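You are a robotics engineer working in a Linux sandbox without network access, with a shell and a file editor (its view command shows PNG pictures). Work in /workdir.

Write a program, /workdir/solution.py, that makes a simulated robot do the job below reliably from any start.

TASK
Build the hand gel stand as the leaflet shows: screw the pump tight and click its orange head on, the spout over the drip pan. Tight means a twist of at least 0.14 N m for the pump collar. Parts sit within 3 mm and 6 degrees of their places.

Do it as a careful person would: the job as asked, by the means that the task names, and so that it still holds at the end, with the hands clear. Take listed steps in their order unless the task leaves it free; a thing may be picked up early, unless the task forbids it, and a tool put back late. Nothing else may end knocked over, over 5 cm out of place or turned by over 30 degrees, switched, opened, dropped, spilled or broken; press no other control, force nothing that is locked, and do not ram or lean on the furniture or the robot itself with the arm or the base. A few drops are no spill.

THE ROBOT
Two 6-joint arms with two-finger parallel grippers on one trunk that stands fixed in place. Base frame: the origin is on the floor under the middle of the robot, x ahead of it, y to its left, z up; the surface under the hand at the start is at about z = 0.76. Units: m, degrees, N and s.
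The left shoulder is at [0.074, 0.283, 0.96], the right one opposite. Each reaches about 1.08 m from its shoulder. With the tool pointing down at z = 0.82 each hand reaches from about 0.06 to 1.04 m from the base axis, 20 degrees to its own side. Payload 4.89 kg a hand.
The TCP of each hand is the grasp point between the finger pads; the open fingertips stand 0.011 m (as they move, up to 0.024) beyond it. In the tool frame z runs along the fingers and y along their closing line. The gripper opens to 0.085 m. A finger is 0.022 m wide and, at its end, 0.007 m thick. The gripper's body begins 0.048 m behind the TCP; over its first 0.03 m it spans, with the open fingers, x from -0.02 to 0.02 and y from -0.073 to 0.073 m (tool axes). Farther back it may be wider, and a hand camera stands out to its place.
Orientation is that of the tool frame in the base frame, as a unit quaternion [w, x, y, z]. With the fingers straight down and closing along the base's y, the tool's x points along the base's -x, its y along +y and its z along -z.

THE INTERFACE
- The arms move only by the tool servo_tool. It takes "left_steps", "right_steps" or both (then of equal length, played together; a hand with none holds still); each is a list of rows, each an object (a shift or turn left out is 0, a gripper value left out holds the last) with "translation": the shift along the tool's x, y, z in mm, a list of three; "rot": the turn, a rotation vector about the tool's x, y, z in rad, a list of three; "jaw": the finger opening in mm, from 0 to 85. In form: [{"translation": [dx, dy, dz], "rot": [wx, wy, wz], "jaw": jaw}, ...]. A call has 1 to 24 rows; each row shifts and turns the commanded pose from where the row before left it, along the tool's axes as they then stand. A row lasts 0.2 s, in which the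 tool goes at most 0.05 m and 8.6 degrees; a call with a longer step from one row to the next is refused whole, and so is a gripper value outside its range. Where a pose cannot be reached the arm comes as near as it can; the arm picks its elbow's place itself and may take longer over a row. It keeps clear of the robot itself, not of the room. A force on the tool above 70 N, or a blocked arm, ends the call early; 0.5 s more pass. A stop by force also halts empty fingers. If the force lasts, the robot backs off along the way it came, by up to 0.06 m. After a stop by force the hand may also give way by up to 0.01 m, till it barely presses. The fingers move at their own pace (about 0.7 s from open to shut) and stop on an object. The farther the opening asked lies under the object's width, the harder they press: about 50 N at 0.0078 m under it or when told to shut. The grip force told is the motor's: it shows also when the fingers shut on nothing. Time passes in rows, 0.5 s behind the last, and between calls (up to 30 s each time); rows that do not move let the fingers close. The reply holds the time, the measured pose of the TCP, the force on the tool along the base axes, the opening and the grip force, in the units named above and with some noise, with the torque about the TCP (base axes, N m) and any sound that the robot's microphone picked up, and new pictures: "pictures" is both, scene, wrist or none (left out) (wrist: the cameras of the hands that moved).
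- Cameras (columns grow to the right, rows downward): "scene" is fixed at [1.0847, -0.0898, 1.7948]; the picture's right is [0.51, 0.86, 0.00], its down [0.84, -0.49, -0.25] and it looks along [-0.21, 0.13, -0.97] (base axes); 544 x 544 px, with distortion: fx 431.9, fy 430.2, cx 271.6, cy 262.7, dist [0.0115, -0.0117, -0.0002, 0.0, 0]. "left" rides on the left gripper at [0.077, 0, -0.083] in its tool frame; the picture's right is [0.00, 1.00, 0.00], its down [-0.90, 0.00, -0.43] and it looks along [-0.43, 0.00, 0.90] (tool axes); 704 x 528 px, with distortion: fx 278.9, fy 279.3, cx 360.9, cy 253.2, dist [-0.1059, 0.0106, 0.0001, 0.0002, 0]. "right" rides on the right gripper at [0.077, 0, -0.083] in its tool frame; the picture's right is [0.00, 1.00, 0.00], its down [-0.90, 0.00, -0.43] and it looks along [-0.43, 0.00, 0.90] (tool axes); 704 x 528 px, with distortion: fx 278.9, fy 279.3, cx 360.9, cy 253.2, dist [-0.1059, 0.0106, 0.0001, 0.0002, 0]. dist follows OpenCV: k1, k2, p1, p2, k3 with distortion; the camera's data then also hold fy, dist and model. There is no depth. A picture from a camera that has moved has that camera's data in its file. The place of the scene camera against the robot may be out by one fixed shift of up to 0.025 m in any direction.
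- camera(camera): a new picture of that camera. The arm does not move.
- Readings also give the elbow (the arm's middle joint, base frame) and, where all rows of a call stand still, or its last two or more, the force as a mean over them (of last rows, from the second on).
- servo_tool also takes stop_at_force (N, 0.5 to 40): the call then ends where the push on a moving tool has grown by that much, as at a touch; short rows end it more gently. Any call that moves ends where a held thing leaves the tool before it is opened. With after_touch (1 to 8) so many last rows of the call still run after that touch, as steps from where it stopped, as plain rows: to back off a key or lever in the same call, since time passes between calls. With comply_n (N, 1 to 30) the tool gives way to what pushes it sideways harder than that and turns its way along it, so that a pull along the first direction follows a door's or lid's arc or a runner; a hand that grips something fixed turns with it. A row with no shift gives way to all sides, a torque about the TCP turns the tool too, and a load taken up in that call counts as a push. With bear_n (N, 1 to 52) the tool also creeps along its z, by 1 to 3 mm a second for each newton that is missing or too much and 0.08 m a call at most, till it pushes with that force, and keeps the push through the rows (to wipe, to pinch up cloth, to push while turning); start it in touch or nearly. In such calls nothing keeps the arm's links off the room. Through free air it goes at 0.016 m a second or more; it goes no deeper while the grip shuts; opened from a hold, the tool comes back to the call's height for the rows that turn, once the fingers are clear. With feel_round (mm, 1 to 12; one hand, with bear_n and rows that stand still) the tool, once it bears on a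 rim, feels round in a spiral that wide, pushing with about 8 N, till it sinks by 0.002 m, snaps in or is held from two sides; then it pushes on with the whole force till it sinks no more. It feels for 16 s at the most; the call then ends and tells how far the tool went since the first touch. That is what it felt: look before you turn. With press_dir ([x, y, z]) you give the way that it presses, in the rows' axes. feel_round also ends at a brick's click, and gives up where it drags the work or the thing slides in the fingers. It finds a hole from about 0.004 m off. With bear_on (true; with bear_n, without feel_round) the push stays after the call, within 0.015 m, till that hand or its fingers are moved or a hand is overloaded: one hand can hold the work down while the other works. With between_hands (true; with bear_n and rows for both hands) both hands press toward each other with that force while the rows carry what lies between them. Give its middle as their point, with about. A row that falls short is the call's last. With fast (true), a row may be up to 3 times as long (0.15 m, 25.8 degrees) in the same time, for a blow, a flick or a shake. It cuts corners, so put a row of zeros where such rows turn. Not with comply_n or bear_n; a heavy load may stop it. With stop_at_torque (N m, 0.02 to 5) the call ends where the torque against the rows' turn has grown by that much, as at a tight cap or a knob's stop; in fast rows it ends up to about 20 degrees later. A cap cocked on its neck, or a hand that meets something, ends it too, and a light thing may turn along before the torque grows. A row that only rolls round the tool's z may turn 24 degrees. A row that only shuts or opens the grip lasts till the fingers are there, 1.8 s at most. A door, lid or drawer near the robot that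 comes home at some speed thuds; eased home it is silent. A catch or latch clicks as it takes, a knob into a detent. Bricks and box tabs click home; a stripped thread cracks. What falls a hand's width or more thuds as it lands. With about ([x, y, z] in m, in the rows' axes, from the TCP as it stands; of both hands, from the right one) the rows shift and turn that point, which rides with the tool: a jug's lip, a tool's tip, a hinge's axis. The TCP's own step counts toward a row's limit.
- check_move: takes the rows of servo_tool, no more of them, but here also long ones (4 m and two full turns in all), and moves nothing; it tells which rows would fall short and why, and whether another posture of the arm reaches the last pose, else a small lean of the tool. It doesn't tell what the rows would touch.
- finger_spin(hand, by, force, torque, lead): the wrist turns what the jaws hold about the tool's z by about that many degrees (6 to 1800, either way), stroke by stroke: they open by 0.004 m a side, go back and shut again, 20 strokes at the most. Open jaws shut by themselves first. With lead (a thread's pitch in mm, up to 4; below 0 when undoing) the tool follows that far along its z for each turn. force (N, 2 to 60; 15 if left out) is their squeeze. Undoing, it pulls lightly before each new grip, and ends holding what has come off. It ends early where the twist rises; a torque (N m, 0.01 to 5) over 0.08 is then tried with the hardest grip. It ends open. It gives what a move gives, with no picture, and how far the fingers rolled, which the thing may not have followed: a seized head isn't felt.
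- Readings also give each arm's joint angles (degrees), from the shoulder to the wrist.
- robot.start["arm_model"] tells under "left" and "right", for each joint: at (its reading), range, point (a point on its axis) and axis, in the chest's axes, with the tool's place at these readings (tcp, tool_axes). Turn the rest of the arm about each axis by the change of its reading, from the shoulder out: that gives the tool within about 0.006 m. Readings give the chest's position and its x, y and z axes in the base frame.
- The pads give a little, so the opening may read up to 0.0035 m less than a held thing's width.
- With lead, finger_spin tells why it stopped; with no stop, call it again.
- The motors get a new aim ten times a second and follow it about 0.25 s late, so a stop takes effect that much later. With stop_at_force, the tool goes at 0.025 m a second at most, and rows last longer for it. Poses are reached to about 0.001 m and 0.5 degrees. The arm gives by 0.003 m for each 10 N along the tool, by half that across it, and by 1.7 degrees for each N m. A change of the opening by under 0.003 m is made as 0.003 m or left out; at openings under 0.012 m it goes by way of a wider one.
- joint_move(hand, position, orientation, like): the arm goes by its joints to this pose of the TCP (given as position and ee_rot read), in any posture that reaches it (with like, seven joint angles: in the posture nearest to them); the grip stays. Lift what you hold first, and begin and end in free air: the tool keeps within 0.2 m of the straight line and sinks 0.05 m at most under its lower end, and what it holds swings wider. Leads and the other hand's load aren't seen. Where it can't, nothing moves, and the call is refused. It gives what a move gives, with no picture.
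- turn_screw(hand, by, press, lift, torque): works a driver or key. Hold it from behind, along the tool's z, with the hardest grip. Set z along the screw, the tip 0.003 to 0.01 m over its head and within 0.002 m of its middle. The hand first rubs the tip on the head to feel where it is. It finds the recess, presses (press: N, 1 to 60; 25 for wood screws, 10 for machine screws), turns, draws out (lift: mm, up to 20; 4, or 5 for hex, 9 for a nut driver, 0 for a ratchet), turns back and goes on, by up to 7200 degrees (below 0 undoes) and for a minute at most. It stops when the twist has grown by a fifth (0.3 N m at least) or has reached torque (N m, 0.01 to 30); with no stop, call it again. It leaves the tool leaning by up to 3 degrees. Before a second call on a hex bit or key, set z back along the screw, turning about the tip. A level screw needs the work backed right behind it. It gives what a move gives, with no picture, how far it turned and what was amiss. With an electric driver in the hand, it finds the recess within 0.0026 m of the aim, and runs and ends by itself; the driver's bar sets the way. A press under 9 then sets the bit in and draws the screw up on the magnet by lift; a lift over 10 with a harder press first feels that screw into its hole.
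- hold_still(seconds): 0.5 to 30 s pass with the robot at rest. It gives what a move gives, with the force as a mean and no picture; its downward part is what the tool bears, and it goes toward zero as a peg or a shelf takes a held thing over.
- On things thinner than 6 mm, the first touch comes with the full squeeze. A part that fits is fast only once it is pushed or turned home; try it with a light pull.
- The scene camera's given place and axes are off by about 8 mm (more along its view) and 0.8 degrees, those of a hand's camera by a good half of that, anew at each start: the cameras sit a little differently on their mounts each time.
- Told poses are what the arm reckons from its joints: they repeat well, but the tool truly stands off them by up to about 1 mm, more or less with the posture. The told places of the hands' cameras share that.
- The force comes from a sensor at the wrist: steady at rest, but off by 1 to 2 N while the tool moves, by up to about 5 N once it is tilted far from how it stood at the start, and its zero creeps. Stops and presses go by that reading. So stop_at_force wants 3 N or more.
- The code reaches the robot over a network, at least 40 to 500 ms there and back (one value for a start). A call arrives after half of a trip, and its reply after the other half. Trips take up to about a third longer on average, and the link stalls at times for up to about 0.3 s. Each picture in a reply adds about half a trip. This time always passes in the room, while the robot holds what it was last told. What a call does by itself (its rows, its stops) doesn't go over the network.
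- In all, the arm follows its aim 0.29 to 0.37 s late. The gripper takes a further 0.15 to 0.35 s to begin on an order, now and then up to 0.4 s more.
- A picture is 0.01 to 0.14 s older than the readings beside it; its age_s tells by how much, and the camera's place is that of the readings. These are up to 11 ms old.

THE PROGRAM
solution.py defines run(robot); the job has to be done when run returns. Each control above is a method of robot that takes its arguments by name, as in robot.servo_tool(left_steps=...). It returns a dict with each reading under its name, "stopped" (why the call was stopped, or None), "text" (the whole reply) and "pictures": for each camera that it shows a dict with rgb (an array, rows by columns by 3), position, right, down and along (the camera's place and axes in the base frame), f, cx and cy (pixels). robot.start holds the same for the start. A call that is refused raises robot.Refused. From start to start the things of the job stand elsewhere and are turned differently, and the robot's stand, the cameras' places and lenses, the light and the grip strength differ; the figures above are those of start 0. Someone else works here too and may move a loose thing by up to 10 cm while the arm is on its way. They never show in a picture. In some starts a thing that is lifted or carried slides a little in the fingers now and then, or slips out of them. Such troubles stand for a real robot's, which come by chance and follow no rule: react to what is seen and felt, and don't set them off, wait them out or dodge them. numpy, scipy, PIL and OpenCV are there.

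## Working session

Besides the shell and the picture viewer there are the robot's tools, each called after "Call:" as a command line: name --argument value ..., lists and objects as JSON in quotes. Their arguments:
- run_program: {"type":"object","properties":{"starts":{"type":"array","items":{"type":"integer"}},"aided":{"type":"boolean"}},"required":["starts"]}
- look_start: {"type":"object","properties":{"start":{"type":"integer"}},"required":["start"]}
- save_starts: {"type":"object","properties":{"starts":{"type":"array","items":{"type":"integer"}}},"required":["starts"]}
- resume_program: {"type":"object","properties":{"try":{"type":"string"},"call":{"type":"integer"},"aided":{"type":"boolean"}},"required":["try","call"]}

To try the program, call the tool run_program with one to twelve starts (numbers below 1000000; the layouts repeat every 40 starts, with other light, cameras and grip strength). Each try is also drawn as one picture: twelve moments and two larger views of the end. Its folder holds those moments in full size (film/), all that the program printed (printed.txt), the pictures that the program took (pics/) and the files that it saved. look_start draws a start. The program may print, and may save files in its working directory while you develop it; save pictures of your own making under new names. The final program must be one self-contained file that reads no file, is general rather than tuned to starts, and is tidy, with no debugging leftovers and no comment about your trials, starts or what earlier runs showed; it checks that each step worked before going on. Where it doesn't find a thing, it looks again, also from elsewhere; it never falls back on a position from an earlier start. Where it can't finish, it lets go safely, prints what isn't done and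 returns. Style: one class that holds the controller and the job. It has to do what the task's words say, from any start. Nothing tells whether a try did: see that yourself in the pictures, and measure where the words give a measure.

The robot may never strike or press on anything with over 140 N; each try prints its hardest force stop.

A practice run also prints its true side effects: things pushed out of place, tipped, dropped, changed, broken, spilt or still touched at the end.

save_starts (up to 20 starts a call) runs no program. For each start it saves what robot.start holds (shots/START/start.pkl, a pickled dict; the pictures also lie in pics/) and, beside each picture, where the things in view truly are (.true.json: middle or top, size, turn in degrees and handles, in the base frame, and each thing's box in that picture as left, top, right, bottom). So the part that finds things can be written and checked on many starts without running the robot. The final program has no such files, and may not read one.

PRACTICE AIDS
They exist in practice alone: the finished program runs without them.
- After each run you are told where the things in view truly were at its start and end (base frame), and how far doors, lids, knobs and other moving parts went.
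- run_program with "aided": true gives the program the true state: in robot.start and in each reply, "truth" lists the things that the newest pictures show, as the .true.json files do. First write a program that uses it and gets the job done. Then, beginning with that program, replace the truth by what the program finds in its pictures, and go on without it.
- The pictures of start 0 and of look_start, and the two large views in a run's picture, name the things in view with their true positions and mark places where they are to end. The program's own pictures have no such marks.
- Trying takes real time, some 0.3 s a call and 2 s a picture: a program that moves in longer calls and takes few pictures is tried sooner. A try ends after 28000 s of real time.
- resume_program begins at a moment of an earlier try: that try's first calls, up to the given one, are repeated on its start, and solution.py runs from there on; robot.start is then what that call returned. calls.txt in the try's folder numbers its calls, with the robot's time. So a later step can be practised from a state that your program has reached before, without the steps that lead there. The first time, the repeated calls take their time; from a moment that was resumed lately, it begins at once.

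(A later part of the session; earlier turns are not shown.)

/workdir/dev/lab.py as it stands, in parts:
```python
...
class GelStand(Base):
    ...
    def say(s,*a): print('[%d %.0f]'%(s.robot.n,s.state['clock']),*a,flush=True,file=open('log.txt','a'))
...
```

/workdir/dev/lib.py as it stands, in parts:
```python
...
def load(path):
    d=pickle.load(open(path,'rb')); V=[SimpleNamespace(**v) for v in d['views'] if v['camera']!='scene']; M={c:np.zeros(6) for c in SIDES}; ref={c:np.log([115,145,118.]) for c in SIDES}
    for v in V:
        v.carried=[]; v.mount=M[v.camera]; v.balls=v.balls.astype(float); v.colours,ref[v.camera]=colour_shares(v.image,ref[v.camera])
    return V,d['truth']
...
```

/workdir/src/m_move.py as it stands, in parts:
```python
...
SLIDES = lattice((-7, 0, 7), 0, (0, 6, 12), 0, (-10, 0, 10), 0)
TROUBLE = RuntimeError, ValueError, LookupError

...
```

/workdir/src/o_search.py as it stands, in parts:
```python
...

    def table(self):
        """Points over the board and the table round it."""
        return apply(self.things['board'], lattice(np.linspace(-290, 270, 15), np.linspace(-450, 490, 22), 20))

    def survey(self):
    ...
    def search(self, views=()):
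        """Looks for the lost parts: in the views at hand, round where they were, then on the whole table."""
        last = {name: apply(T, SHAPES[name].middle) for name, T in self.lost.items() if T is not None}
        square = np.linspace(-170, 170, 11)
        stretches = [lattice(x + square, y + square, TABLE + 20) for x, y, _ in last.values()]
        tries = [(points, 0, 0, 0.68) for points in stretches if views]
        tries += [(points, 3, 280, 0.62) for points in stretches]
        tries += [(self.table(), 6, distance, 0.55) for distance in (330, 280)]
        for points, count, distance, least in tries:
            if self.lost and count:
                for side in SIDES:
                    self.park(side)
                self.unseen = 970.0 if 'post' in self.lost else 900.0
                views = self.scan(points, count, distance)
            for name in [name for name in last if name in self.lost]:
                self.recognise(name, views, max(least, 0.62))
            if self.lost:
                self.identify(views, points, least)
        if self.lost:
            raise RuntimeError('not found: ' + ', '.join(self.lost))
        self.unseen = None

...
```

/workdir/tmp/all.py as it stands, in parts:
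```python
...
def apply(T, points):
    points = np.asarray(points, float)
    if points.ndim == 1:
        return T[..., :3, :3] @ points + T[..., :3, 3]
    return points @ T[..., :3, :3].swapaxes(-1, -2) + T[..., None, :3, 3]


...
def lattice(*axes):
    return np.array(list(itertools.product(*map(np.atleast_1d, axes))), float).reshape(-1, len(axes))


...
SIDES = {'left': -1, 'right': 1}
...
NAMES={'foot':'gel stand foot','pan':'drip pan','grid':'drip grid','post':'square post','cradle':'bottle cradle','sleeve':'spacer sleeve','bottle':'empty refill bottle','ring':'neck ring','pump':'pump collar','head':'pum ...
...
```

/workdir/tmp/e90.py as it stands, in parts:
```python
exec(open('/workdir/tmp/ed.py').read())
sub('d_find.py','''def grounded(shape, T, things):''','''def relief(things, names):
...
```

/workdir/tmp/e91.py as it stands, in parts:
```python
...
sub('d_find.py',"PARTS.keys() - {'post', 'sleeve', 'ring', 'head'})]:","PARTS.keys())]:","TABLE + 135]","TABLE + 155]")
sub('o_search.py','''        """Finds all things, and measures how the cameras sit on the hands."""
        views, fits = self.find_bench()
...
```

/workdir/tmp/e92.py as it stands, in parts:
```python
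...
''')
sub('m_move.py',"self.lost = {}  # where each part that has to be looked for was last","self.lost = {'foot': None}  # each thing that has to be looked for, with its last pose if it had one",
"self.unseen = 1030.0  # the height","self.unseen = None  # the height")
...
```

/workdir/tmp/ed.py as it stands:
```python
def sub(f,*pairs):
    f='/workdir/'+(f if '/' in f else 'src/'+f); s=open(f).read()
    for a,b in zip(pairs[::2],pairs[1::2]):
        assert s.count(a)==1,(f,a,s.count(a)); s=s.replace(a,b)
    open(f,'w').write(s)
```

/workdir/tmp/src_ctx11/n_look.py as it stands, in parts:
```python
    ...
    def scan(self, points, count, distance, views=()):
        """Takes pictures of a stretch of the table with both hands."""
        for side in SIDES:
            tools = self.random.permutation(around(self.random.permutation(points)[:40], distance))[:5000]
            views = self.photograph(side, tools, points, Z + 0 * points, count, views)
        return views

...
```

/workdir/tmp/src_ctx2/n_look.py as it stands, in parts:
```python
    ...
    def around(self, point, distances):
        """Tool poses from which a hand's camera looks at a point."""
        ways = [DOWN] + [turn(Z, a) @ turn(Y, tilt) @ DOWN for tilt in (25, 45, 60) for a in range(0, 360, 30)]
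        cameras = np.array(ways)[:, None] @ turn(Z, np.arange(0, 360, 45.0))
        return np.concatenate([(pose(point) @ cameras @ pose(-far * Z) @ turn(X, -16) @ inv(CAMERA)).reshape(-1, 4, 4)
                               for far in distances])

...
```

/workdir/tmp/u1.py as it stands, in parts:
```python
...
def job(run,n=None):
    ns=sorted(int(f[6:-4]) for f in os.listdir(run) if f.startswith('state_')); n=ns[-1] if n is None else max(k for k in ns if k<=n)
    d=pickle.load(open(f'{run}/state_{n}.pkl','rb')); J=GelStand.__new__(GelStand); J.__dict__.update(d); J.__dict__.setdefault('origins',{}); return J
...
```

```bash
cd /workdir; cat dev/lab.py; cat tmp/u1.py; cat dev/build.sh; cat tmp/sum.sh
```

```text
import pickle,time,os,sys,traceback
np.set_printoptions(precision=1,suppress=True,linewidth=220)
class Counter:
    def __init__(s,r): s.r=r; s.n=0; s.start=r.start; s.Refused=r.Refused; s.truth={}; s.fresh=set()
    def __getattr__(s,k):
        def f(**kw):
            out=getattr(s.r,k)(**kw); s.n+=1
            if k=='camera': s.fresh=set()
            for t in out.get('truth') or []:
                s.truth[t['name']]=t
                if k=='camera': s.fresh.add(t['name'])
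            return out
        return f
FITS=[]; _fit=fit_edges
def fit_edges(guesses,views,obstacles,*a,**k):
    before=[g.pose for g in guesses]; _fit(guesses,views,obstacles,*a,**k); FITS.append((guesses,views,obstacles,before)); del FITS[:-40]
WHO={id(v):k for k,v in SHAPES.items()}
def pack(v):
    d=dict(vars(v)); d['image']=v.image.astype('u1'); d['colours']=None; d['balls']=v.balls.astype('f4'); d['carried']=[(WHO[id(a)],b) for a,b in v.carried]; d['mount']=v.mount.copy(); return d
Base=GelStand
class GelStand(Base):
    def __init__(s,robot):
        robot=Counter(robot); s.resumed=False
        if os.path.exists('/workdir/dev/resume.txt') and robot.start['clock']>0:
            d=pickle.load(open(open('/workdir/dev/resume.txt').read().strip(),'rb'))
            robot.n=d.pop('n'); s.__dict__.update(d); s.robot=robot; s.resumed=True
        else: super().__init__(robot)
        s.ims=[]; s.nv=0; os.makedirs('views',exist_ok=True)
    def say(s,*a): print('[%d %.0f]'%(s.robot.n,s.state['clock']),*a,flush=True,file=open('log.txt','a'))
    def mark(s,tag):
        d={k:v for k,v in s.__dict__.items() if k not in('robot','grasps','ims','resumed')}; d['n']=s.robot.n
        pickle.dump(d,open(f'state_{s.robot.n}.pkl','wb')); s.say('MARK',tag)
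    def err(s,name,T):
        t=s.robot.truth.get(NAMES[name])
        return '' if not t else ('err' if NAMES[name] in s.robot.fresh else 'olderr')+str(apply(T,SHAPES[name].middle)-1000*np.array(t['centre']))
    def show(s,view,g,label,obst=()):
        s.ims.append(overlay(view,[(g.shape,g.pose)],obst,label='%d %s %.2f'%(s.robot.n,label,g.match),size=240))
    def look(s,side):
        v=Base.look(s,side); d=pack(v); ok,d['image']=cv2.imencode('.jpg',d['image'],[1,97])
        d.update(things=dict(s.things),tool=s.tool(side),held=s.held and dict(vars(s.held)),truth={k:s.robot.truth[k] for k in s.robot.fresh},gap=s.gap(side))
        pickle.dump(d,open(f'views/{s.robot.n}.pkl','wb')); return v
    def command(s,control,**k):
        r=Base.command(s,control,**k)
        if r.get('heard'): s.say('HEARD',r['heard'])
        if control=='servo_tool':
            sd='left' if 'left_steps' in k else 'right'
            print(s.robot.n,'%.1f'%r['clock'],sd[0],len(k[sd+'_steps']),sys._getframe(2).f_code.co_name,sys._getframe(3).f_code.co_name,s.tool(sd)[:3,3],'gap %.1f/%.0f'%(s.gap(sd),r[sd+'_finger_force']),'F',s.force(sd),'M %.2f %.2f %.2f'%tuple(r[sd+'_ft_torque']),r['stopped'] or '',r.get('heard') or '',file=open('moves.txt','a'))
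        if r['stopped'] and 'force on the tool change' not in r['stopped'] and 'torque grew' not in r['stopped']: s.say('STOPPED',r['stopped'])
        return r
    def survey(s):
        Base.survey(s); s.say('survey',{k:v.round(1).tolist() for k,v in s.mounts.items()},s.err('foot',s.things['foot'])); s.mark('surveyed')
    def in_the_way_later(s):
        n=[] if s.built else Base.in_the_way_later(s); s.say('early',n); return n
    def insist(s,step,name,*a):
        return True if name in s.built and step.__name__ in('install',) and sys._getframe(1).f_code.co_name=='build' else Base.insist(s,step,name,*a)
    def install(s,name):
        s.mark(name)
        try: return Base.install(s,name)
        except TROUBLE as e: s.say('TROUBLE',e,[f.name for f in traceback.extract_tb(e.__traceback__)][1:]); raise
    def lose(s,name,T):
        s.say('LOSE',name,T[:3,3],s.err(name,T)); Base.lose(s,name,T)
    def search(s,views=()):
        lost=list(s.lost); Base.search(s,views)
        for n in lost: s.say('FOUND',n,s.things[n][:3,3],s.err(n,s.things[n]))
    def recognise(s,name,views,least):
        Base.recognise(s,name,views,least); s.say('  recognise',name,name in s.things,'%.2f'%max(f[0][0].match for f in FITS[-1:]))
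    def review(s,views,*w):
        FITS.clear(); se=s.search; s.search=lambda v:None
        try: Base.review(s,views,*w)
        finally: del s.search
        low=['%s %.2f/%d'%(WHO[id(f[0][0].shape)],f[0][0].match,f[0][0].seen) for f in FITS if f[0][0].seen>100 and f[0][0].match<.62]
        if low: s.say('  review low',low)
        s.search(views)
    def locate(s,side,name):
        T0=s.things[name]; views=Base.locate(s,side,name); g=guess(SHAPES[name],s.things[name],[.01]*6); _fit([g],views,s.scenery(name),(2,))
        s.say('  locate',name,side,'%.2f/%d'%(g.match,g.seen),s.things[name][:3,3],'moved %.1f'%norm(apply(T0,g.shape.middle)-apply(g.pose,g.shape.middle)),'tilt %.1f'%angle_between(g.pose[:3,2],Z),s.err(name,g.pose)); s.show(views[0],g,'locate '+name,s.scenery(name)); return views
    def plan(s,name,aside=False):
        t=time.process_time(); l=Base.plan(s,name,aside); s.leg=l; s.plantime=time.process_time()-t; return l
    def reach(s,side,tool):
        if FITS and len(FITS)>1 and len(FITS[-2][1])==1 and getattr(s,'leg',0) and s.leg.name==WHO[id(FITS[-2][0][0].shape)]:
            l=s.leg; a,b=FITS[-2][0][0],FITS[-1][0][0]
            s.say('  leg',l.name,l.side,'final' if l.final else 'STAGE %s up %s'%(l.goal[:3,3],l.goal[2,:3]),'w',l.width,'cost %.0f'%l.cost,'tilt %.0f>%.0f'%(angle_between(tool[:3,2],-Z),angle_between((l.goal@inv(l.pose))[:3,2],-Z)),'last %.2f/%d all %.2f'%(a.match,a.seen,b.match),untwist(inv(l.start)@b.pose))
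            s.show(FITS[-2][1][0],b,'pre '+l.name); FITS.clear()
        Base.reach(s,side,tool)
    def check_hold(s,view):
        h=s.held; G0=h.pose; tool=s.tool(h.side); FITS.clear()
        try: Base.check_hold(s,view)
        finally:
            gs=[f[0][0] for f in FITS]; gs=gs[:2]+([max(gs[2:],key=lambda g:g.match)] if gs[2:] else [])
            s.say('  hold',h.name,'gap %.1f/%.0f'%(s.gap(h.side),s.state[h.side+'_finger_force']),*['| %.2f/%d %s'%(g.match,g.seen,untwist(inv(tool)@g.pose@inv(G0))) for g in gs],s.err(h.name,tool@h.pose))
            g=max(gs,key=lambda g:g.match); v=SimpleNamespace(**{**vars(view),'carried':[]}); s.show(v,g,'hold '+h.name)
    def measure(s,names,views):
        before=dict(s.things)
        fits=None
        try: fits=Base.measure(s,names,views)
        finally:
            gs=list(fits.values()) if fits else FITS[-1][0]; s.say('  measure',len(views),*['| %s %.2f/%d %s %s'%(WHO[id(g.shape)],g.match,g.seen,untwist(inv(s.seat(WHO[id(g.shape)]) if k else before['foot'])@g.pose) if k else untwist(inv(before['foot'])@g.pose)[[0,1,5]],s.err(WHO[id(g.shape)],g.pose)) for k,g in enumerate(gs)])
            if views and (len(views)!=2 or not s.held): s.show(views[-1],gs[-1],'meas '+WHO[id(gs[-1].shape)],s.scenery(WHO[id(gs[-1].shape)]))
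        return fits
    def lower(s,gates,aside,floor,*a):
        Base.lower(s,gates,aside,floor,*a); h=s.held
        s.say('  lower',h.name,'aside',aside[:2],'h %.1f'%s.height(),'off',((s.tool(h.side)@h.pose)-gates[-1][0])[:2,3],'F',s.force(h.side),'stop' if s.state['stopped'] else 'free')
    def slide_leaflet(s,way):
        s.say('SLIDE',way); Base.slide_leaflet(s,way); s.say('  slid',(s.things['leaflet']-s.leaflet_home)[:3,3])
    def measure_leaflet(s,side):
        T=s.things['leaflet']
        try: Base.measure_leaflet(s,side)
        finally: g=FITS[-1][0][0]; s.say('  leaflet %.2f/%d'%(g.match,g.seen),g.pose[:3,3],untwist(inv(T)@g.pose)); s.show(FITS[-1][1][0],g,'leaflet')
    def put_aside(s,name):
        s.mark('aside '+name)
        try: return Base.put_aside(s,name)
        except TROUBLE as e: s.say('TROUBLE',e,[f.name for f in traceback.extract_tb(e.__traceback__)][1:]); raise
    def press(s,side,limit):
        r=Base.press(s,side,limit); s.say('  press limit %.0f sunk %.1f'%(limit,r)); return r
    def tighten(s,side,path,zero):
        n=s.robot.n; r=Base.tighten(s,side,path,zero); s.say('  tighten',r,'steps',s.robot.n-n,'M %.2f zero %.2f'%(s.state[side+'_ft_torque'][2],zero),'F',s.force(side),'grip',s.state[side+'_finger_force']); return r
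    def screw(s,name):
        s.mark('screw')
        try: return Base.screw(s,name)
        except TROUBLE as e: s.say('TROUBLE',e,[f.name for f in traceback.extract_tb(e.__traceback__)][1:]); raise
    def aim_at_collar(s,turns):
        r=Base.aim_at_collar(s,turns); s.say('  collar',r[0],'shift',r[2][:2]); return r
    def centre(s,name):
        s.mark('centre')
        try: return Base.centre(s,name)
        except TROUBLE as e: s.say('TROUBLE',e,[f.name for f in traceback.extract_tb(e.__traceback__)][1:]); raise
    def aim_spout(s,name):
        s.mark('spout'); FITS.clear()
        try: r=Base.aim_spout(s,name); return r
        except TROUBLE as e: s.say('TROUBLE',e,[f.name for f in traceback.extract_tb(e.__traceback__)][1:]); raise
        finally: s.say('  spout',*['| %.2f/%d %s'%(f[0][0].match,f[0][0].seen,untwist(inv(s.seat(name))@f[0][0].pose)) for f in sorted(FITS[1:],key=lambda f:-evidence(f[0][0]))[:2]],s.robot.truth.get(NAMES['head'],{}).get('yaw'),s.robot.truth.get(NAMES['pump'],{}).get('yaw'),s.robot.truth.get(NAMES['bottle'],{}).get('yaw'))
    def turn_head(s,angle):
        s.say('  TURN HEAD %.1f'%angle); Base.turn_head(s,angle)
    def put_back(s,name):
        s.mark('put back')
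        try: return Base.put_back(s,name)
        except TROUBLE as e: s.say('TROUBLE',e,[f.name for f in traceback.extract_tb(e.__traceback__)][1:]); raise
    def check(s,name):
        n=s.robot.n; r=Base.check(s,name)
        if s.robot.n>n: s.say('CHECK',name,r,np.array(s.offset(name)))
        return r
    def run(s):
        try: Base.run(s)
        finally:
            for k in range(0,len(s.ims),48): sheet(s.ims[k:k+48],8,f'dbg{k//48}.png')
            import resource; s.say('END cpu %.0f rss %d'%(time.process_time(),resource.getrusage(resource.RUSAGE_SELF).ru_maxrss//1024),s.built)
exec(open('/workdir/dev/lib.py').read())
import os
def job(run,n=None):
    ns=sorted(int(f[6:-4]) for f in os.listdir(run) if f.startswith('state_')); n=ns[-1] if n is None else max(k for k in ns if k<=n)
    d=pickle.load(open(f'{run}/state_{n}.pkl','rb')); J=GelStand.__new__(GelStand); J.__dict__.update(d); J.__dict__.setdefault('origins',{}); return J
def view(run,n):
    d=pickle.load(open(f'{run}/views/{n}.pkl','rb')); v=SimpleNamespace(**d); v.image=cv2.imdecode(v.image,1); v.balls=v.balls.astype(float); v.carried=[(SHAPES[a],b) for a,b in v.carried]
    v.colours,_=colour_shares(v.image,np.log([115,145,118.])); return v

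#!/bin/bash
# build.sh [lab]: solution.py from src, with the logging harness appended on request
cd /workdir; if [ "$1" = lab ]; then shift; cat src/[a-z]_*.py dev/draw.py dev/lab.py "$@" > solution.py; else cat src/[a-z]_*.py > solution.py; fi
# one line of unusual events for each try of a batch
for d in $(ls -d runs/$1_start* | sort -V); do echo "== $d"; grep -h "TROUBLE\|LOSE\|STOPPED\|thud\|CHECK.*False\|STAGE\|review low\|early \['" $d/log.txt | sed 's/; the commanded.*//; s/ up \[.*//; s/  */ /g' | cut -c1-${2:-110} | awk '{k=$0; sub(/^\[[0-9 ]*\]/,"",k); if(k!=p)print; p=k}' | head -${3:-12}; echo "  pecks:" $(grep -h " lower " $d/log.txt | awk '{print $4}' | uniq -c | awk '$1>1{printf "%s x%s ",$2,$1}'); done
```

```bash
cd /workdir; cat dev/lib.py | head -30; ls shots | head -50 | tr '\n' ' '; cat > tmp/t40.py <<'EOF'
exec(open('/workdir/tmp/u1.py').read())
import glob,re
rows={}
for run in sorted(glob.glob('/workdir/runs/0[3-5]*_start*')):
    if not os.path.isdir(run+'/views') or int(os.path.basename(run)[:3])<42: continue
    st=int(run.split('start')[1])
    ns=sorted(int(f[:-4]) for f in os.listdir(run+'/views'))
    sts=sorted(int(f[6:-4]) for f in os.listdir(run) if f.startswith('state_'))
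    if not sts: continue
    try: J=job(run,sts[0])
    except Exception as e: continue
    if 'board' not in J.things or 'pump' not in J.things: continue
    B=J.things['board']; tr=[]
    for n in ns:
        d=pickle.load(open(f'{run}/views/{n}.pkl','rb'))
        if d['held'] and d['held']['name']=='pump': break
        t=d['truth'].get(NAMES['pump'])
        if t: tr.append((n,apply(inv(B),1000*np.array(t['centre']))))
    if not tr: continue
    ax=B[:3,:3].T@J.things['pump'][:3,2]
    k=len(tr)
    print('L%2d'%(st%40),os.path.basename(run),'start',tr[0][1].round(0),'axis',ax.round(2),'moved',[int(norm(tr[i][1]-tr[0][1])) for i in (k//6,k//3,k//2,2*k//3,k-1)],'end',tr[-1][1].round(0))
EOF
python tmp/t40.py | sort
```

```text
import glob,pickle,sys,time,json
sys.path[:0]=['/workdir/dev','/workdir/tmp']
_S=''.join(open(_f).read() for _f in sorted(glob.glob('/workdir/src/[a-z]_*.py'))+['/workdir/dev/draw.py']); open('/workdir/tmp/all.py','w').write(_S)
exec(compile(_S,'/workdir/tmp/all.py','exec'))
np.set_printoptions(precision=2,suppress=True,linewidth=160)
def load(path):
    d=pickle.load(open(path,'rb')); V=[SimpleNamespace(**v) for v in d['views'] if v['camera']!='scene']; M={c:np.zeros(6) for c in SIDES}; ref={c:np.log([115,145,118.]) for c in SIDES}
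    for v in V:
        v.carried=[]; v.mount=M[v.camera]; v.balls=v.balls.astype(float); v.colours,ref[v.camera]=colour_shares(v.image,ref[v.camera])
    return V,d['truth']
def paint(c): return np.clip(c[...,:4]@np.array([[255,60,0],[0,120,255],[255,255,255],[0,70,0]]),0,255).astype('u1')
0 1 10 11 12 13 14 15 16 17 18 19 2 20 21 22 23 24 25 26 27 28 29 3 30 31 32 33 34 35 36 37 38 39 4 5 6 7 8 9 L 0 042_start0 start [-160.  116.   17.] axis [-0.75  0.66 -0.  ] moved [0, 0, 0, 0, 0] end [-160.  116.   17.]
L 0 049_start120 start [-160.  116.   17.] axis [-0.75  0.66 -0.01] moved [0, 0, 0, 0, 0] end [-160.  116.   17.]
L 1 042_start1 start [-155. -148.   28.] axis [ 0.37  0.93 -0.02] moved [0, 11, 11, 11, 11] end [-145. -153.   27.]
L 1 043_start41 start [-155. -149.   28.] axis [ 0.37  0.93 -0.01] moved [0, 11, 11, 11, 11] end [-145. -154.   27.]
L 1 053_start121 start [-155. -149.   28.] axis [ 0.37  0.93 -0.  ] moved [0, 10, 10, 10, 10] end [-145. -153.   27.]
L 1 054_start121 start [-155. -149.   28.] axis [ 0.37  0.93 -0.01] moved [0, 10, 10, 10, 11] end [-145. -154.   27.]
L 2 044_start2 start [-145.  -10.   28.] axis [ 0.64  0.77 -0.  ] moved [0, 20, 20, 20, 20] end [-129.  -23.   28.]
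L 2 052_start2 start [-145.  -10.   28.] axis [ 0.64  0.77 -0.  ] moved [0, 20, 20, 20, 20] end [-129.  -23.   28.]
L 2 053_start122 start [-145.   -9.   28.] axis [ 0.64  0.77 -0.01] moved [0, 20, 20, 20, 20] end [-129.  -22.   28.]
L 3 043_start3 start [-102.  118.   28.] axis [ 0.92 -0.38 -0.02] moved [0, 3, 3, 3, 3] end [-101.  121.   28.]
L 3 053_start123 start [-103.  118.   28.] axis [ 0.92 -0.39 -0.01] moved [0, 3, 3, 3, 3] end [-102.  121.   28.]
L 4 044_start4 start [-147. -152.   28.] axis [0.41 0.91 0.  ] moved [0, 1, 1, 1, 1] end [-146. -153.   28.]
L 4 053_start124 start [-147. -152.   28.] axis [ 0.4   0.91 -0.02] moved [0, 1, 1, 1, 1] end [-146. -153.   28.]
L 5 044_start5 start [-126.   19.   28.] axis [ 0.24  0.97 -0.  ] moved [0, 19, 19, 19, 19] end [-107.   14.   28.]
L 5 052_start5 start [-126.   19.   28.] axis [ 0.24  0.97 -0.  ] moved [0, 19, 19, 19, 19] end [-107.   14.   28.]
L 5 053_start125 start [-126.   19.   28.] axis [ 0.24  0.97 -0.  ] moved [0, 19, 19, 19, 19] end [-107.   14.   28.]
L 6 044_start6 start [-178.  114.   27.] axis [0.92 0.38 0.02] moved [0, 0, 0, 0, 0] end [-178.  115.   27.]
L 6 053_start126 start [-178.  115.   27.] axis [0.92 0.39 0.  ] moved [0, 0, 0, 0, 0] end [-178.  116.   27.]
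L 7 043_start7 start [ -27. -136.   28.] axis [ 0.72 -0.7  -0.  ] moved [0, 0, 0, 0, 0] end [ -27. -136.   28.]
L 7 053_start127 start [ -27. -136.   28.] axis [ 0.72 -0.7   0.  ] moved [0, 0, 0, 0, 0] end [ -27. -136.   28.]
L 8 042_start8 start [-123.  257.   28.] axis [0.07 1.   0.  ] moved [0, 12, 12, 12, 12] end [-111.  257.   28.]
L 8 053_start128 start [-123.  257.   28.] axis [0.07 1.   0.  ] moved [0, 12, 12, 12, 12] end [-111.  256.   28.]
L 9 044_start9 start [-192.   26.   17.] axis [-0.37 -0.93 -0.  ] moved [0, 0, 0, 0, 0] end [-192.   26.   17.]
L 9 054_start129 start [-192.   25.   17.] axis [-0.37 -0.93 -0.  ] moved [0, 0, 0, 0, 0] end [-192.   25.   17.]
L10 042_start10 start [-162.   21.   16.] axis [-0.68 -0.73  0.03] moved [0, 0, 0, 0, 0] end [-162.   21.   16.]
L10 054_start130 start [-163.   22.   16.] axis [-0.69 -0.73  0.03] moved [0, 0, 0, 0, 0] end [-163.   22.   16.]
L11 042_start11 start [-178.  116.   30.] axis [ 0.98  0.2  -0.05] moved [0, 0, 0, 0, 0] end [-178.  116.   30.]
L11 054_start131 start [-179.  116.   30.] axis [ 0.98  0.2  -0.06] moved [0, 0, 0, 0, 0] end [-179.  116.   30.]
L12 042_start12 start [-151.  201.   16.] axis [-0.99 -0.15 -0.01] moved [0, 0, 0, 0, 0] end [-151.  201.   16.]
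L12 043_start52 start [-151.  202.   17.] axis [-0.99 -0.15 -0.01] moved [0, 0, 0, 0, 0] end [-151.  202.   17.]
L12 054_start132 start [-150.  201.   17.] axis [-0.99 -0.15 -0.  ] moved [0, 0, 0, 0, 0] end [-150.  201.   17.]
L13 044_start13 start [-125.   -8.   28.] axis [ 0.04 -1.   -0.  ] moved [0, 20, 20, 20, 20] end [-105.   -7.   28.]
L13 054_start133 start [-126.   -8.   28.] axis [ 0.04 -1.    0.  ] moved [0, 21, 21, 21, 21] end [-105.   -7.   28.]
L14 042_start14 start [-34. 158.  28.] axis [ 0.75 -0.66 -0.  ] moved [0, 17, 17, 17, 17] end [-45. 145.  28.]
L14 054_start134 start [-33. 156.  27.] axis [ 0.75 -0.66 -0.  ] moved [0, 17, 17, 17, 17] end [-45. 143.  26.]
L15 044_start15 start [-152.  -23.   28.] axis [ 0.93  0.37 -0.  ] moved [0, 20, 20, 20, 20] end [-145.  -42.   28.]
L15 054_start135 start [-152.  -23.   28.] axis [ 0.93  0.37 -0.  ] moved [0, 20, 20, 20, 20] end [-145.  -42.   28.]
L16 054_start136 start [-179.  112.   17.] axis [-0.11 -0.99 -0.01] moved [0, 0, 0, 0, 0] end [-179.  112.   17.]
L17 044_start17 start [-147.   41.   17.] axis [-1.  0.  0.] moved [0, 0, 0, 0, 0] end [-147.   41.   17.]
L17 052_start17 start [-147.   41.   17.] axis [-1.  0.  0.] moved [0, 0, 0, 0, 0] end [-147.   41.   17.]
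L17 054_start137 start [-147.   41.   17.] axis [-1.  0.  0.] moved [0, 0, 0, 0, 0] end [-147.   41.   17.]
L18 044_start18 start [-151. -149.   28.] axis [-0.05  1.    0.  ] moved [0, 21, 21, 21, 21] end [-130. -148.   28.]
L18 054_start138 start [-152. -148.   28.] axis [-0.06  1.   -0.01] moved [0, 20, 20, 20, 20] end [-132. -147.   28.]
L19 042_start19 start [-185. -166.   27.] axis [0.93 0.35 0.03] moved [0, 0, 0, 0, 0] end [-185. -166.   26.]
L19 054_start139 start [-185. -165.   27.] axis [0.94 0.35 0.02] moved [0, 0, 0, 1, 1] end [-185. -165.   26.]
L20 043_start20 start [-157.   26.   17.] axis [-0.68 -0.74  0.  ] moved [0, 0, 0, 0, 0] end [-157.   26.   17.]
L21 044_start21 start [-63. 121.  28.] axis [-0.57 -0.82  0.  ] moved [0, 0, 0, 0, 0] end [-63. 121.  28.]
L22 043_start22 start [ -21. -138.   28.] axis [-0.22  0.97 -0.01] moved [0, 20, 20, 20, 20] end [  -1. -134.   28.]
L22 044_start22 start [ -21. -138.   28.] axis [-0.22  0.97 -0.01] moved [0, 19, 19, 19, 19] end [  -2. -134.   28.]
L22 046_start22 start [  5.  -1. 111.] axis [ 0. -0.  1.] moved [0, 1, 2, 2, 2] end [  6.   1. 111.]
L22 048_start22 start [  5.  -1. 111.] axis [ 0. -0.  1.] moved [2, 2, 2, 2, 1] end [  6.  -1. 111.]
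L22 049_start102 start [ -20. -138.   28.] axis [-0.22  0.97 -0.01] moved [0, 21, 21, 21, 21] end [   1. -133.   28.]
L22 053_start102 start [ -20. -138.   28.] axis [-0.22  0.97 -0.01] moved [0, 21, 21, 21, 21] end [   1. -133.   28.]
L23 052_start23 start [-163.  -27.   17.] axis [-0.98 -0.21 -0.  ] moved [0, 0, 0, 0, 0] end [-163.  -27.   17.]
L25 042_start25 start [-195.    2.   16.] axis [-0.08  1.    0.03] moved [0, 0, 0, 0, 23] end [-172.   -1.   17.]
L26 043_start26 start [-157.  -97.   16.] axis [-0.59 -0.81  0.02] moved [0, 0, 1, 1, 1] end [-158.  -97.   17.]
L26 044_start26 start [-157.  -97.   16.] axis [-0.59 -0.81  0.01] moved [0, 0, 1, 1, 1] end [-158.  -97.   17.]
L27 049_start107 start [-125.   79.   28.] axis [-1. -0.  0.] moved [0, 4, 4, 4, 4] end [-126.   83.   29.]
L28 042_start28 start [-133.  -49.   28.] axis [ 0.53 -0.85 -0.01] moved [0, 21, 21, 21, 21] end [-115.  -38.   28.]
L29 043_start29 start [-161.   48.   17.] axis [-1.  0. -0.] moved [0, 0, 0, 0, 0] end [-161.   48.   17.]
L29 049_start109 start [-161.   49.   17.] axis [-1.  0. -0.] moved [0, 0, 0, 0, 0] end [-161.   49.   17.]
L29 053_start109 start [-161.   49.   17.] axis [-1.  0. -0.] moved [0, 0, 0, 0, 0] end [-161.   49.   17.]
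L31 042_start31 start [-120.  -73.   28.] axis [-0.64 -0.77 -0.01] moved [0, 20, 20, 133, 133] end [-246.  -30.   16.]
L32 043_start32 start [-115.   22.   28.] axis [ 0.16  0.99 -0.  ] moved [15, 15, 15, 15, 15] end [-100.   20.   28.]
L32 049_start112 start [-114.   22.   28.] axis [ 0.16  0.99 -0.01] moved [0, 15, 15, 15, 15] end [-99.  19.  28.]
L33 049_start113 start [-171.    4.   28.] axis [ 0.92  0.39 -0.01] moved [0, 19, 19, 19, 19] end [-164.  -14.   28.]
L34 043_start34 start [-21. 247.  28.] axis [ 0.01 -1.   -0.02] moved [0, 17, 17, 17, 17] end [-38. 247.  27.]
L34 049_start114 start [-20. 246.  28.] axis [ 0.01 -1.   -0.01] moved [0, 17, 17, 17, 17] end [-37. 246.  27.]
L35 043_start35 start [-216.  178.   17.] axis [ 0.19 -0.98 -0.01] moved [0, 0, 0, 0, 0] end [-216.  178.   17.]
L35 049_start115 start [-215.  179.   17.] axis [ 0.18 -0.98 -0.01] moved [0, 0, 0, 0, 0] end [-215.  179.   17.]
L35 053_start115 start [-215.  179.   17.] axis [ 0.19 -0.98 -0.01] moved [0, 0, 0, 0, 0] end [-215.  179.   17.]
L36 049_start116 start [-183.   80.   17.] axis [-0.31  0.95  0.01] moved [0, 0, 0, 0, 0] end [-183.   80.   17.]
L36 053_start116 start [-183.   80.   17.] axis [-0.31  0.95  0.01] moved [0, 0, 0, 0, 0] end [-183.   80.   17.]
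L37 049_start117 start [-143.  -58.   28.] axis [ 0.65 -0.76 -0.01] moved [0, 20, 20, 20, 20] end [-127.  -45.   28.]
L38 043_start38 start [-156.  -32.   17.] axis [-0.81 -0.58  0.  ] moved [0, 0, 0, 0, 0] end [-156.  -32.   17.]
L38 049_start118 start [-155.  -33.   17.] axis [-0.81 -0.58  0.  ] moved [0, 0, 0, 0, 0] end [-155.  -33.   17.]
L39 042_start39 start [-64. 128.  28.] axis [-0.79 -0.62  0.01] moved [0, 19, 19, 19, 19] end [-52. 112.  28.]
L39 049_start119 start [-64. 128.  28.] axis [-0.79 -0.62  0.01] moved [0, 21, 21, 21, 21] end [-51. 111.  28.]
```

```bash
cd /workdir; cat > tmp/e1.py <<'EOF'
exec(open('/workdir/tmp/ed.py').read())
sub('o_search.py','''    def table(self):
        """Points over the board and the table round it."""
        return apply(self.things['board'], lattice(np.linspace(-290, 270, 15), np.linspace(-450, 490, 22), 20))
''','''    def table(self, x=(-290, 270), y=(-450, 490)):
        """Points over a stretch of the table in the board's axes; if none is given, over and round the board."""
        return apply(self.things['board'], lattice(np.linspace(*x, 15), np.linspace(*y, 22), 20))
''','''        """Looks for the lost parts: in the views at hand, round where they were, then on the whole table."""''',
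'''        """Looks for the lost parts: in the views at hand, round where they were, round the board, then farther off."""''',
'''        tries += [(self.table(), 6, distance, 0.55) for distance in (330, 280)]
''','''        tries += [(self.table(), 6, distance, 0.55) for distance in (330, 280)]
        tries += [(self.table(x, y), 4, 280, 0.62) for x, y in OUTSKIRTS]
''')
sub('m_move.py','''TROUBLE = ''','''OUTSKIRTS = ((-500, -180), (-620, 60)), ((-500, -180), (-60, 620)), ((-240, 320), (380, 640))  # a part may roll so far
TROUBLE = ''')
EOF
python tmp/e1.py; awk 'length>120' src/*.py; grep -n "def around" -A14 src/*.py; grep -n "def in_sight" -A22 src/*.py; sed -n 128,140p runs/055_start151/calls.txt; dev/build.sh lab
```

```text
src/b_arm.py:191:def around(points, distance):
src/b_arm.py-192-    """Tool poses from which a hand's camera looks at one of the points."""
src/b_arm.py-193-    ways = [DOWN] + [turn(Z, a) @ turn(Y, tilt) @ DOWN for tilt in (25, 45, 60) for a in range(0, 360, 30)]
src/b_arm.py-194-    cameras = (np.array(ways)[:, None] @ turn(Z, np.arange(0, 360, 45.0))).reshape(-1, 4, 4)
src/b_arm.py-195-    return (pose(points)[:, None] @ cameras @ pose(-distance * Z) @ turn(X, -16) @ inv(CAMERA)).reshape(-1, 4, 4)
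src/c_fit.py:32:def in_sight(view, points, obstacles=()):
src/c_fit.py-33-    """Which points the view shows: inside the picture, and hidden neither by the robot nor by the obstacles."""
src/c_fit.py-34-    camera = eye_of(view)
src/c_fit.py-35-    eye = camera[:3, 3]
src/c_fit.py-36-    pixels = project(view, apply(inv(camera), points))
src/c_fit.py-37-    seen = ((pixels > 6) & (pixels < np.array(view.image.shape[1::-1]) - 7)).all(1)
src/c_fit.py-38-    seen &= (points - eye) @ camera[:3, 2] > 20
src/c_fit.py-39-    if not seen.any():
src/c_fit.py-40-        return seen
src/c_fit.py-41-    way, length = unit(points[seen] - eye), norm(points[seen] - eye, axis=1)
src/c_fit.py-42-    axis = unit(way.mean(0))
src/c_fit.py-43-    spread = angle_between(way, axis).max()
src/c_fit.py-44-
src/c_fit.py-45-    def in_cone(centres, radii):
src/c_fit.py-46-        far = norm(centres - eye, axis=-1)
src/c_fit.py-47-        wide = np.degrees(np.arcsin(np.minimum(radii / far, 1)))
src/c_fit.py-48-        return (far - radii < length.max()) & ((angle_between(centres - eye, axis) < spread + wide) | (far < radii))
src/c_fit.py-49-
src/c_fit.py-50-    balls = view.balls[in_cone(view.balls[:, :3], view.balls[:, 3] + 1)]
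src/c_fit.py-51-    balls = balls[(balls[:, :3] - eye) @ camera[:3, 2] > balls[:, 3]]
src/c_fit.py-52-    along = np.minimum(way @ (balls[:, :3] - eye).T, length[:, None] + 2)
src/c_fit.py-53-    miss = norm(balls[:, :3] - eye, axis=1) ** 2 - 2 * along * (way @ (balls[:, :3] - eye).T) + along ** 2
src/c_fit.py-54-    free = (miss > (balls[:, 3] + 1) ** 2).all(1)
128 360.9 s servo_tool
129 361.1 s camera
130 366.8 s servo_tool
131 368.8 s servo_tool
132 369.0 s camera
133 375.1 s servo_tool
134 375.2 s camera
135 379.6 s servo_tool
136 381.2 s servo_tool
137 381.4 s camera
138 395.6 s servo_tool
139 401.3 s servo_tool
140 402.5 s servo_tool
```

```bash
cd /workdir; sed -n 1,135p src/b_arm.py
```

```text
# ------------------------------------------------------------------------------------------------------- robot
SIDES = {'left': -1, 'right': 1}
JOINT_LOW = np.array([-75, -40, 14, -62, 18, -170])
JOINT_HIGH = np.array([50, 108, 152, 200, 162, 170])
CAMERA = pose((77, 0, -82.7), np.c_[Y, -X, Z]) @ turn(X, -25.5)
DOWN = turn(Y, 180)


def joints(side, tool):
    """Joint angles for tool poses (elbow up); NaN where the arm does not reach."""
    s, z = SIDES[side], tool[..., :3, 2]
    wrist = tool[..., :3, 3] - 242 * z - (60, -420 * s, 960)
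    with np.errstate(invalid='ignore'):
        swing = np.arctan2(wrist[..., 1], wrist[..., 0]) - np.arcsin(134 * s / norm(wrist[..., :2], axis=-1))
        out = np.stack([np.cos(swing), np.sin(swing), 0 * swing], -1)
        across = np.cross(Z, out)
        link = unit(np.cross(z, across))
        reach, height = ((wrist - 100 * link) * out).sum(-1), (wrist - 100 * link)[..., 2]
        elbow = np.arccos((reach ** 2 + height ** 2 - 425 ** 2 - 392 ** 2) / (2 * 425 * 392))
        lift = np.arctan2(reach, height) - np.arctan2(392 * np.sin(elbow), 425 + 392 * np.cos(elbow))
        pitch = lift + elbow + np.arctan2(link[..., 2], (link * out).sum(-1))
        x = tool[..., :3, 0]
        roll = s * np.arctan2((x * np.cross(link, z)).sum(-1), -(x * link).sum(-1))
        q = np.degrees(np.stack([s * swing, lift, elbow, pitch, np.arccos(s * (z * across).sum(-1)), roll], -1))
        return np.where(((q > JOINT_LOW) & (q < JOINT_HIGH)).all(-1, keepdims=True), q, np.nan)


def forward(side, q):
    """Tool poses for joint angles, and balls (x, y, z, radius) that cover the arm."""
    s = SIDES[side]
    swing, lift, elbow, pitch, yaw, roll = np.moveaxis(np.radians(q)[..., None], -2, 0)
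    out = np.cos(swing) * X + np.sin(s * swing) * Y
    across = np.cross(Z, out)
    shoulder = np.array([60, -420 * s, 960])
    knee = shoulder + 425 * (out * np.sin(lift) + Z * np.cos(lift))
    end = knee + 392 * (out * np.sin(lift + elbow) + Z * np.cos(lift + elbow))
    link = out * np.cos(lift + elbow - pitch) - Z * np.sin(lift + elbow - pitch)
    first = end + 134 * s * across
    wrist = first + 100 * link
    z = s * np.cos(yaw) * across + np.sin(yaw) * np.cross(across, link)
    x = -np.cos(roll) * link + np.sin(s * roll) * np.cross(link, z)
    inward = s * across
    bars = [(shoulder + 138 * inward, knee + 138 * inward, 12, 56), (knee + 138 * inward, knee, 1, 104),
            (knee + 46 * inward, knee, 2, 63), (knee + 7 * inward, end + 7 * inward, 14, 50),
            (end - 20 * inward, first, 6, 46), (first - 20 * link, wrist + 20 * link, 6, 45)]
    balls = [np.concatenate([a + t * (b - a), radius + 0 * swing], -1)
             for a, b, count, radius in bars for t in np.linspace(0, 1, count)]
    return pose(wrist + 242 * z, np.stack([x, np.cross(z, x), z], -1)), np.stack(balls, -2)


def fingertip(gap):
    """How far the fingertips stand beyond the TCP."""
    return np.sqrt(57.1 ** 2 - (gap / 2 - 5) ** 2) - 33.1


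def hand_balls(gap):
    """Balls that cover the hand, in the tool frame; those of the fingers come first."""
    tip, half = fingertip(gap), gap / 2
    knuckle = np.interp(gap, (0, 25, 50, 85), (54, 58, 61, 64)), np.interp(gap, (0, 25, 50, 85), (-62, -67, -74, -85))
    bars = [((-10, 0, 10), (half + 1, tip - 1), (half + 6, tip - 1), 2, 1),
            ((-7.3, 0, 7.3), (half + 3.75, tip - 4), (half + 3.75, tip - 17), 3, 3.75),
            ((-5, 5), (half + 6.5, tip - 24), (half + 6.5, tip - 42), 3, 6.5),
            ((-11, 11), (half + 20, tip - 45), knuckle, 3, 10), ((-11, 11), (45, -90), (30, -95), 2, 12),
            ((-12, 0, 12), (13, -78), (half + 7, tip - 46), 4, 7), ((-10, 10), (10, -58), (30, -62), 2, 11),
            ((-47,), (7, -96), (7, -108), 2, 16), ((55, 80), (0, -104), (0, -104), 1, 25),
            ((88,), (5, -92), (5, -116), 2, 14), ((0,), (0, -112), (0, -262), 6, 44)]
    balls = [(x, side * y, z, radius) for xs, a, b, count, radius in bars for y, z in np.linspace(a, b, count)
             for x in xs for side in ((-1, 1) if y else (1,))]
    return np.array(balls)


FINGER_BALLS = 42
LONG_LINKS = (0, 11), (15, 28)  # the first and last ball of the upper arm and of the forearm
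LEAST_ROOM = (1.8, 4)
OWN_ROOM = 18.0


def carry(T, balls):
    moved = apply(T, balls[:, :3])
    return np.concatenate([moved, np.broadcast_to(balls[:, 3:], moved.shape[:-1] + (1,))], -1)


def clearance(balls, obstacles, enough=30.0, floor=TABLE):
    """The distance of each ball from the table and from the obstacles, a list of (shape, pose)."""
    points, radius = np.ascontiguousarray(balls[..., :3]).reshape(-1, 3), balls[..., 3].ravel()
    gap = np.minimum(points[:, 2] - radius - floor, enough)
    square = np.einsum('ij,ij->i', points, points)
    for shape, T in obstacles:
        middle = apply(T, shape.middle)
        top = middle[2] + abs(T[2, :3]) @ (shape.high - shape.middle)
        close = square - 2 * points @ middle + middle @ middle < (shape.radius + enough + radius) ** 2
        near = np.flatnonzero(close & (points[:, 2] - radius < top + enough))
        if len(near):
            gap[near] = np.minimum(gap[near], distance(shape, apply(inv(T), points[near])) - radius[near])
    return gap.reshape(balls.shape[:-1])


def room_at(side, q, balls, obstacles):
    """For joint angles the clearance of the fingers and that of all the rest, also from the arm's own long links."""
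    tools, arm = forward(side, q)
    hand = carry(tools, balls)
    gaps = clearance(np.concatenate([hand, arm], 1), obstacles)
    rest = gaps[:, FINGER_BALLS:].min(1)
    for a, b in LONG_LINKS:
        way, offsets = arm[:, [b], :3] - arm[:, [a], :3], hand[..., :3] - arm[:, [a], :3]
        offsets -= way * np.clip(offsets @ way.swapaxes(1, 2) / (way @ way.swapaxes(1, 2)), 0, 1)
        rest = np.minimum(rest, (norm(offsets, axis=2) - balls[:, 3]).min(1) - arm[:, a, 3] - OWN_ROOM)
    return np.c_[gaps[:, :FINGER_BALLS].min(1), rest]


def room_for(side, tools, balls, obstacles):
    """The same for tool poses; there is no room where the arm does not reach."""
    q = joints(side, tools)
    room = np.zeros((len(tools), 2))
    good = np.flatnonzero(~np.isnan(q[:, 0]))
    for first in range(0, len(good), 1000):
        some = good[first:first + 1000]
        room[some] = room_at(side, q[some], balls, obstacles)
    return room


def opening_for(width):
    return max(width + 12, 17)


@functools.cache
def make_grasps(name, scant=False):
    """Ways to hold a part: the tool's pose in its frame, the width, what speaks against the hold (a push from below
    turns the part, or it blocks the camera), and whether it serves to fit the part.  With scant there are many more,
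    also those that take it by its very edge."""
    shape, grasps = SHAPES[name], []
    for axis, width, spot, firm in PARTS[name].grips:
        tip = fingertip(width)
```

Call:
resume_program --try "055_start151" --call 137 --aided true

```text
start 151: the program ran to its end; ended at 490 s after 44 calls; force stops 0; side effects: none; picture: runs/056_start151/film.png
truly, at the start (base frame, m): drip pan middle [0.848, -0.427, 0.781], turned 120.0 degrees; drip grid middle [0.644, -0.385, 0.78], turned 175.0 degrees; square post middle [0.695, -0.28, 0.866], turned 90.0 degrees; bottle cradle middle [0.983, -0.266, 0.781], turned 56.0 degrees; spacer sleeve middle [0.645, -0.448, 0.799], turned 95.0 degrees; empty refill bottle middle [0.792, -0.005, 0.826], turned -33.0 degrees; neck ring middle [0.835, 0.138, 0.781], turned -120.0 degrees; hand gel sign middle [0.65, 0.095, 0.816], turned -39.0 degrees; pump collar middle [0.67, -0.203, 0.788], turned 84.0 degrees; pump head middle [0.967, -0.145, 0.769], turned 13.0 degrees; gel stand leaflet middle [0.46, -0.105, 0.893], turned 89.0 degrees; green parts board middle [0.79, -0.13, 0.808], turned 90.0 degrees; gel stand foot middle [0.807, -0.13, 0.783], turned 90.0 degrees; wet wipe pack middle [0.688, -0.768, 0.834], turned 2.0 degrees; wet wipe pack middle [0.808, -0.714, 0.876], turned 93.0 degrees; wet wipe pack middle [0.792, -0.612, 0.785], turned 176.0 degrees
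truly, at the end (base frame, m): drip pan middle [0.858, -0.13, 0.798], turned -90.0 degrees; drip grid middle [0.644, -0.385, 0.78], turned 175.0 degrees; square post middle [0.695, -0.28, 0.866], turned 90.0 degrees; bottle cradle middle [0.983, -0.266, 0.781], turned 56.0 degrees; spacer sleeve middle [0.645, -0.448, 0.799], turned 95.0 degrees; empty refill bottle middle [0.792, -0.005, 0.826], turned -33.0 degrees; neck ring middle [0.835, 0.138, 0.781], turned -120.0 degrees; hand gel sign middle [0.65, 0.095, 0.816], turned -39.0 degrees; pump collar middle [0.426, -0.143, 0.777], turned 173.0 degrees; pump head middle [0.791, -0.301, 0.78], turned 135.0 degrees; spray bottle middle [0.42, 0.59, 0.895], turned -70.0 degrees
truly, parts that move: kitchen scale tare button slides from 0 (shut) to 2 (open) mm: -0 at the start, -0 to -0 on the way, -0 at the end
At the start: 'left'.
At the start: 'left'.
At the start: 'left'.
Stopped: not all things were found.
Not fitted: pan, grid, post, cradle, sleeve, bottle, ring, pump, head, sign.
```

```bash
cd /workdir; cat > dev/x11.py <<'EOF'
Lab=GelStand
class GelStand(Lab):
    def __init__(s,robot):
        Lab.__init__(s,robot)
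        if not all(k in s.lenses for k in SIDES): s.lenses={k:s.robot.camera(camera=k)['pictures'][k] for k in SIDES}
    def identify(s,views,points,least):
        t=time.process_time(); Lab.identify(s,views,points,least); s.say('  identify',len(views),points.min(0)[:2],points.max(0)[:2],least,'lost',list(s.lost),'%.0f s'%(time.process_time()-t))
EOF
cat > tmp/e1.py <<'EOF'
exec(open('/workdir/tmp/ed.py').read())
sub('n_look.py','''            tools = self.random.permutation(around(self.random.permutation(points)[:40], distance))[:5000]
''','''            tools = around(self.random.permutation(points)[:40], distance)
            tools = self.random.permutation(tools[apply(tools, -242 * Z)[:, 0] > 300])[:5000]  # wrist clear of the trunk
''')
EOF
python tmp/e1.py; awk 'length>120' src/*.py; dev/build.sh lab dev/x11.py
```

```text
            tools = self.random.permutation(tools[apply(tools, -242 * Z)[:, 0] > 300])[:5000]  # wrist clear of the trunk
```

Call:
resume_program --try "055_start151" --call 137 --aided true

```text
start 151: the program ran to its end; ended at 1910 s after 569 calls; force stops 0; side effects: none; picture: runs/057_start151/film.png
truly, at the start (base frame, m): drip pan middle [0.848, -0.427, 0.781], turned 120.0 degrees; drip grid middle [0.644, -0.385, 0.78], turned 175.0 degrees; square post middle [0.695, -0.28, 0.866], turned 90.0 degrees; bottle cradle middle [0.983, -0.266, 0.781], turned 56.0 degrees; spacer sleeve middle [0.645, -0.448, 0.799], turned 95.0 degrees; empty refill bottle middle [0.792, -0.005, 0.826], turned -33.0 degrees; neck ring middle [0.835, 0.138, 0.781], turned -120.0 degrees; hand gel sign middle [0.65, 0.095, 0.816], turned -39.0 degrees; pump collar middle [0.67, -0.203, 0.788], turned 84.0 degrees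; pump head middle [0.967, -0.145, 0.769], turned 13.0 degrees; gel stand leaflet middle [0.46, -0.105, 0.893], turned 89.0 degrees; green parts board middle [0.79, -0.13, 0.808], turned 90.0 degrees; gel stand foot middle [0.807, -0.13, 0.783], turned 90.0 degrees; wet wipe pack middle [0.688, -0.768, 0.834], turned 2.0 degrees; wet wipe pack middle [0.808, -0.714, 0.876], turned 93.0 degrees; wet wipe pack middle [0.792, -0.612, 0.785], turned 176.0 degrees
truly, at the end (base frame, m): drip pan middle [0.858, -0.13, 0.798], turned -90.0 degrees; drip grid middle [0.858, -0.129, 0.806], turned -90.0 degrees; square post middle [0.74, -0.13, 0.871], turned 90.0 degrees; bottle cradle middle [0.774, -0.13, 0.81], turned 90.0 degrees; spacer sleeve middle [0.74, -0.13, 0.853], turned 180.0 degrees; empty refill bottle middle [0.796, -0.131, 0.85], turned -90.0 degrees; neck ring middle [0.773, -0.13, 0.891], turned 90.0 degrees; hand gel sign middle [0.74, -0.129, 0.989], turned 90.0 degrees; pump collar middle [0.796, -0.131, 0.871], turned 5.0 degrees; pump head middle [0.814, -0.131, 0.931], turned 89.0 degrees; spray bottle middle [0.42, 0.59, 0.895], turned -70.0 degrees
truly, parts that move: spray bottle trigger turns from 0 (shut) to 20 (open) degrees: -0 at the start, -0 to -0 on the way, -0 at the end; kitchen scale tare button slides from 0 (shut) to 2 (open) mm: -0 at the start, -0 to -0 on the way, -0 at the end
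All parts of the stand are fitted.
```

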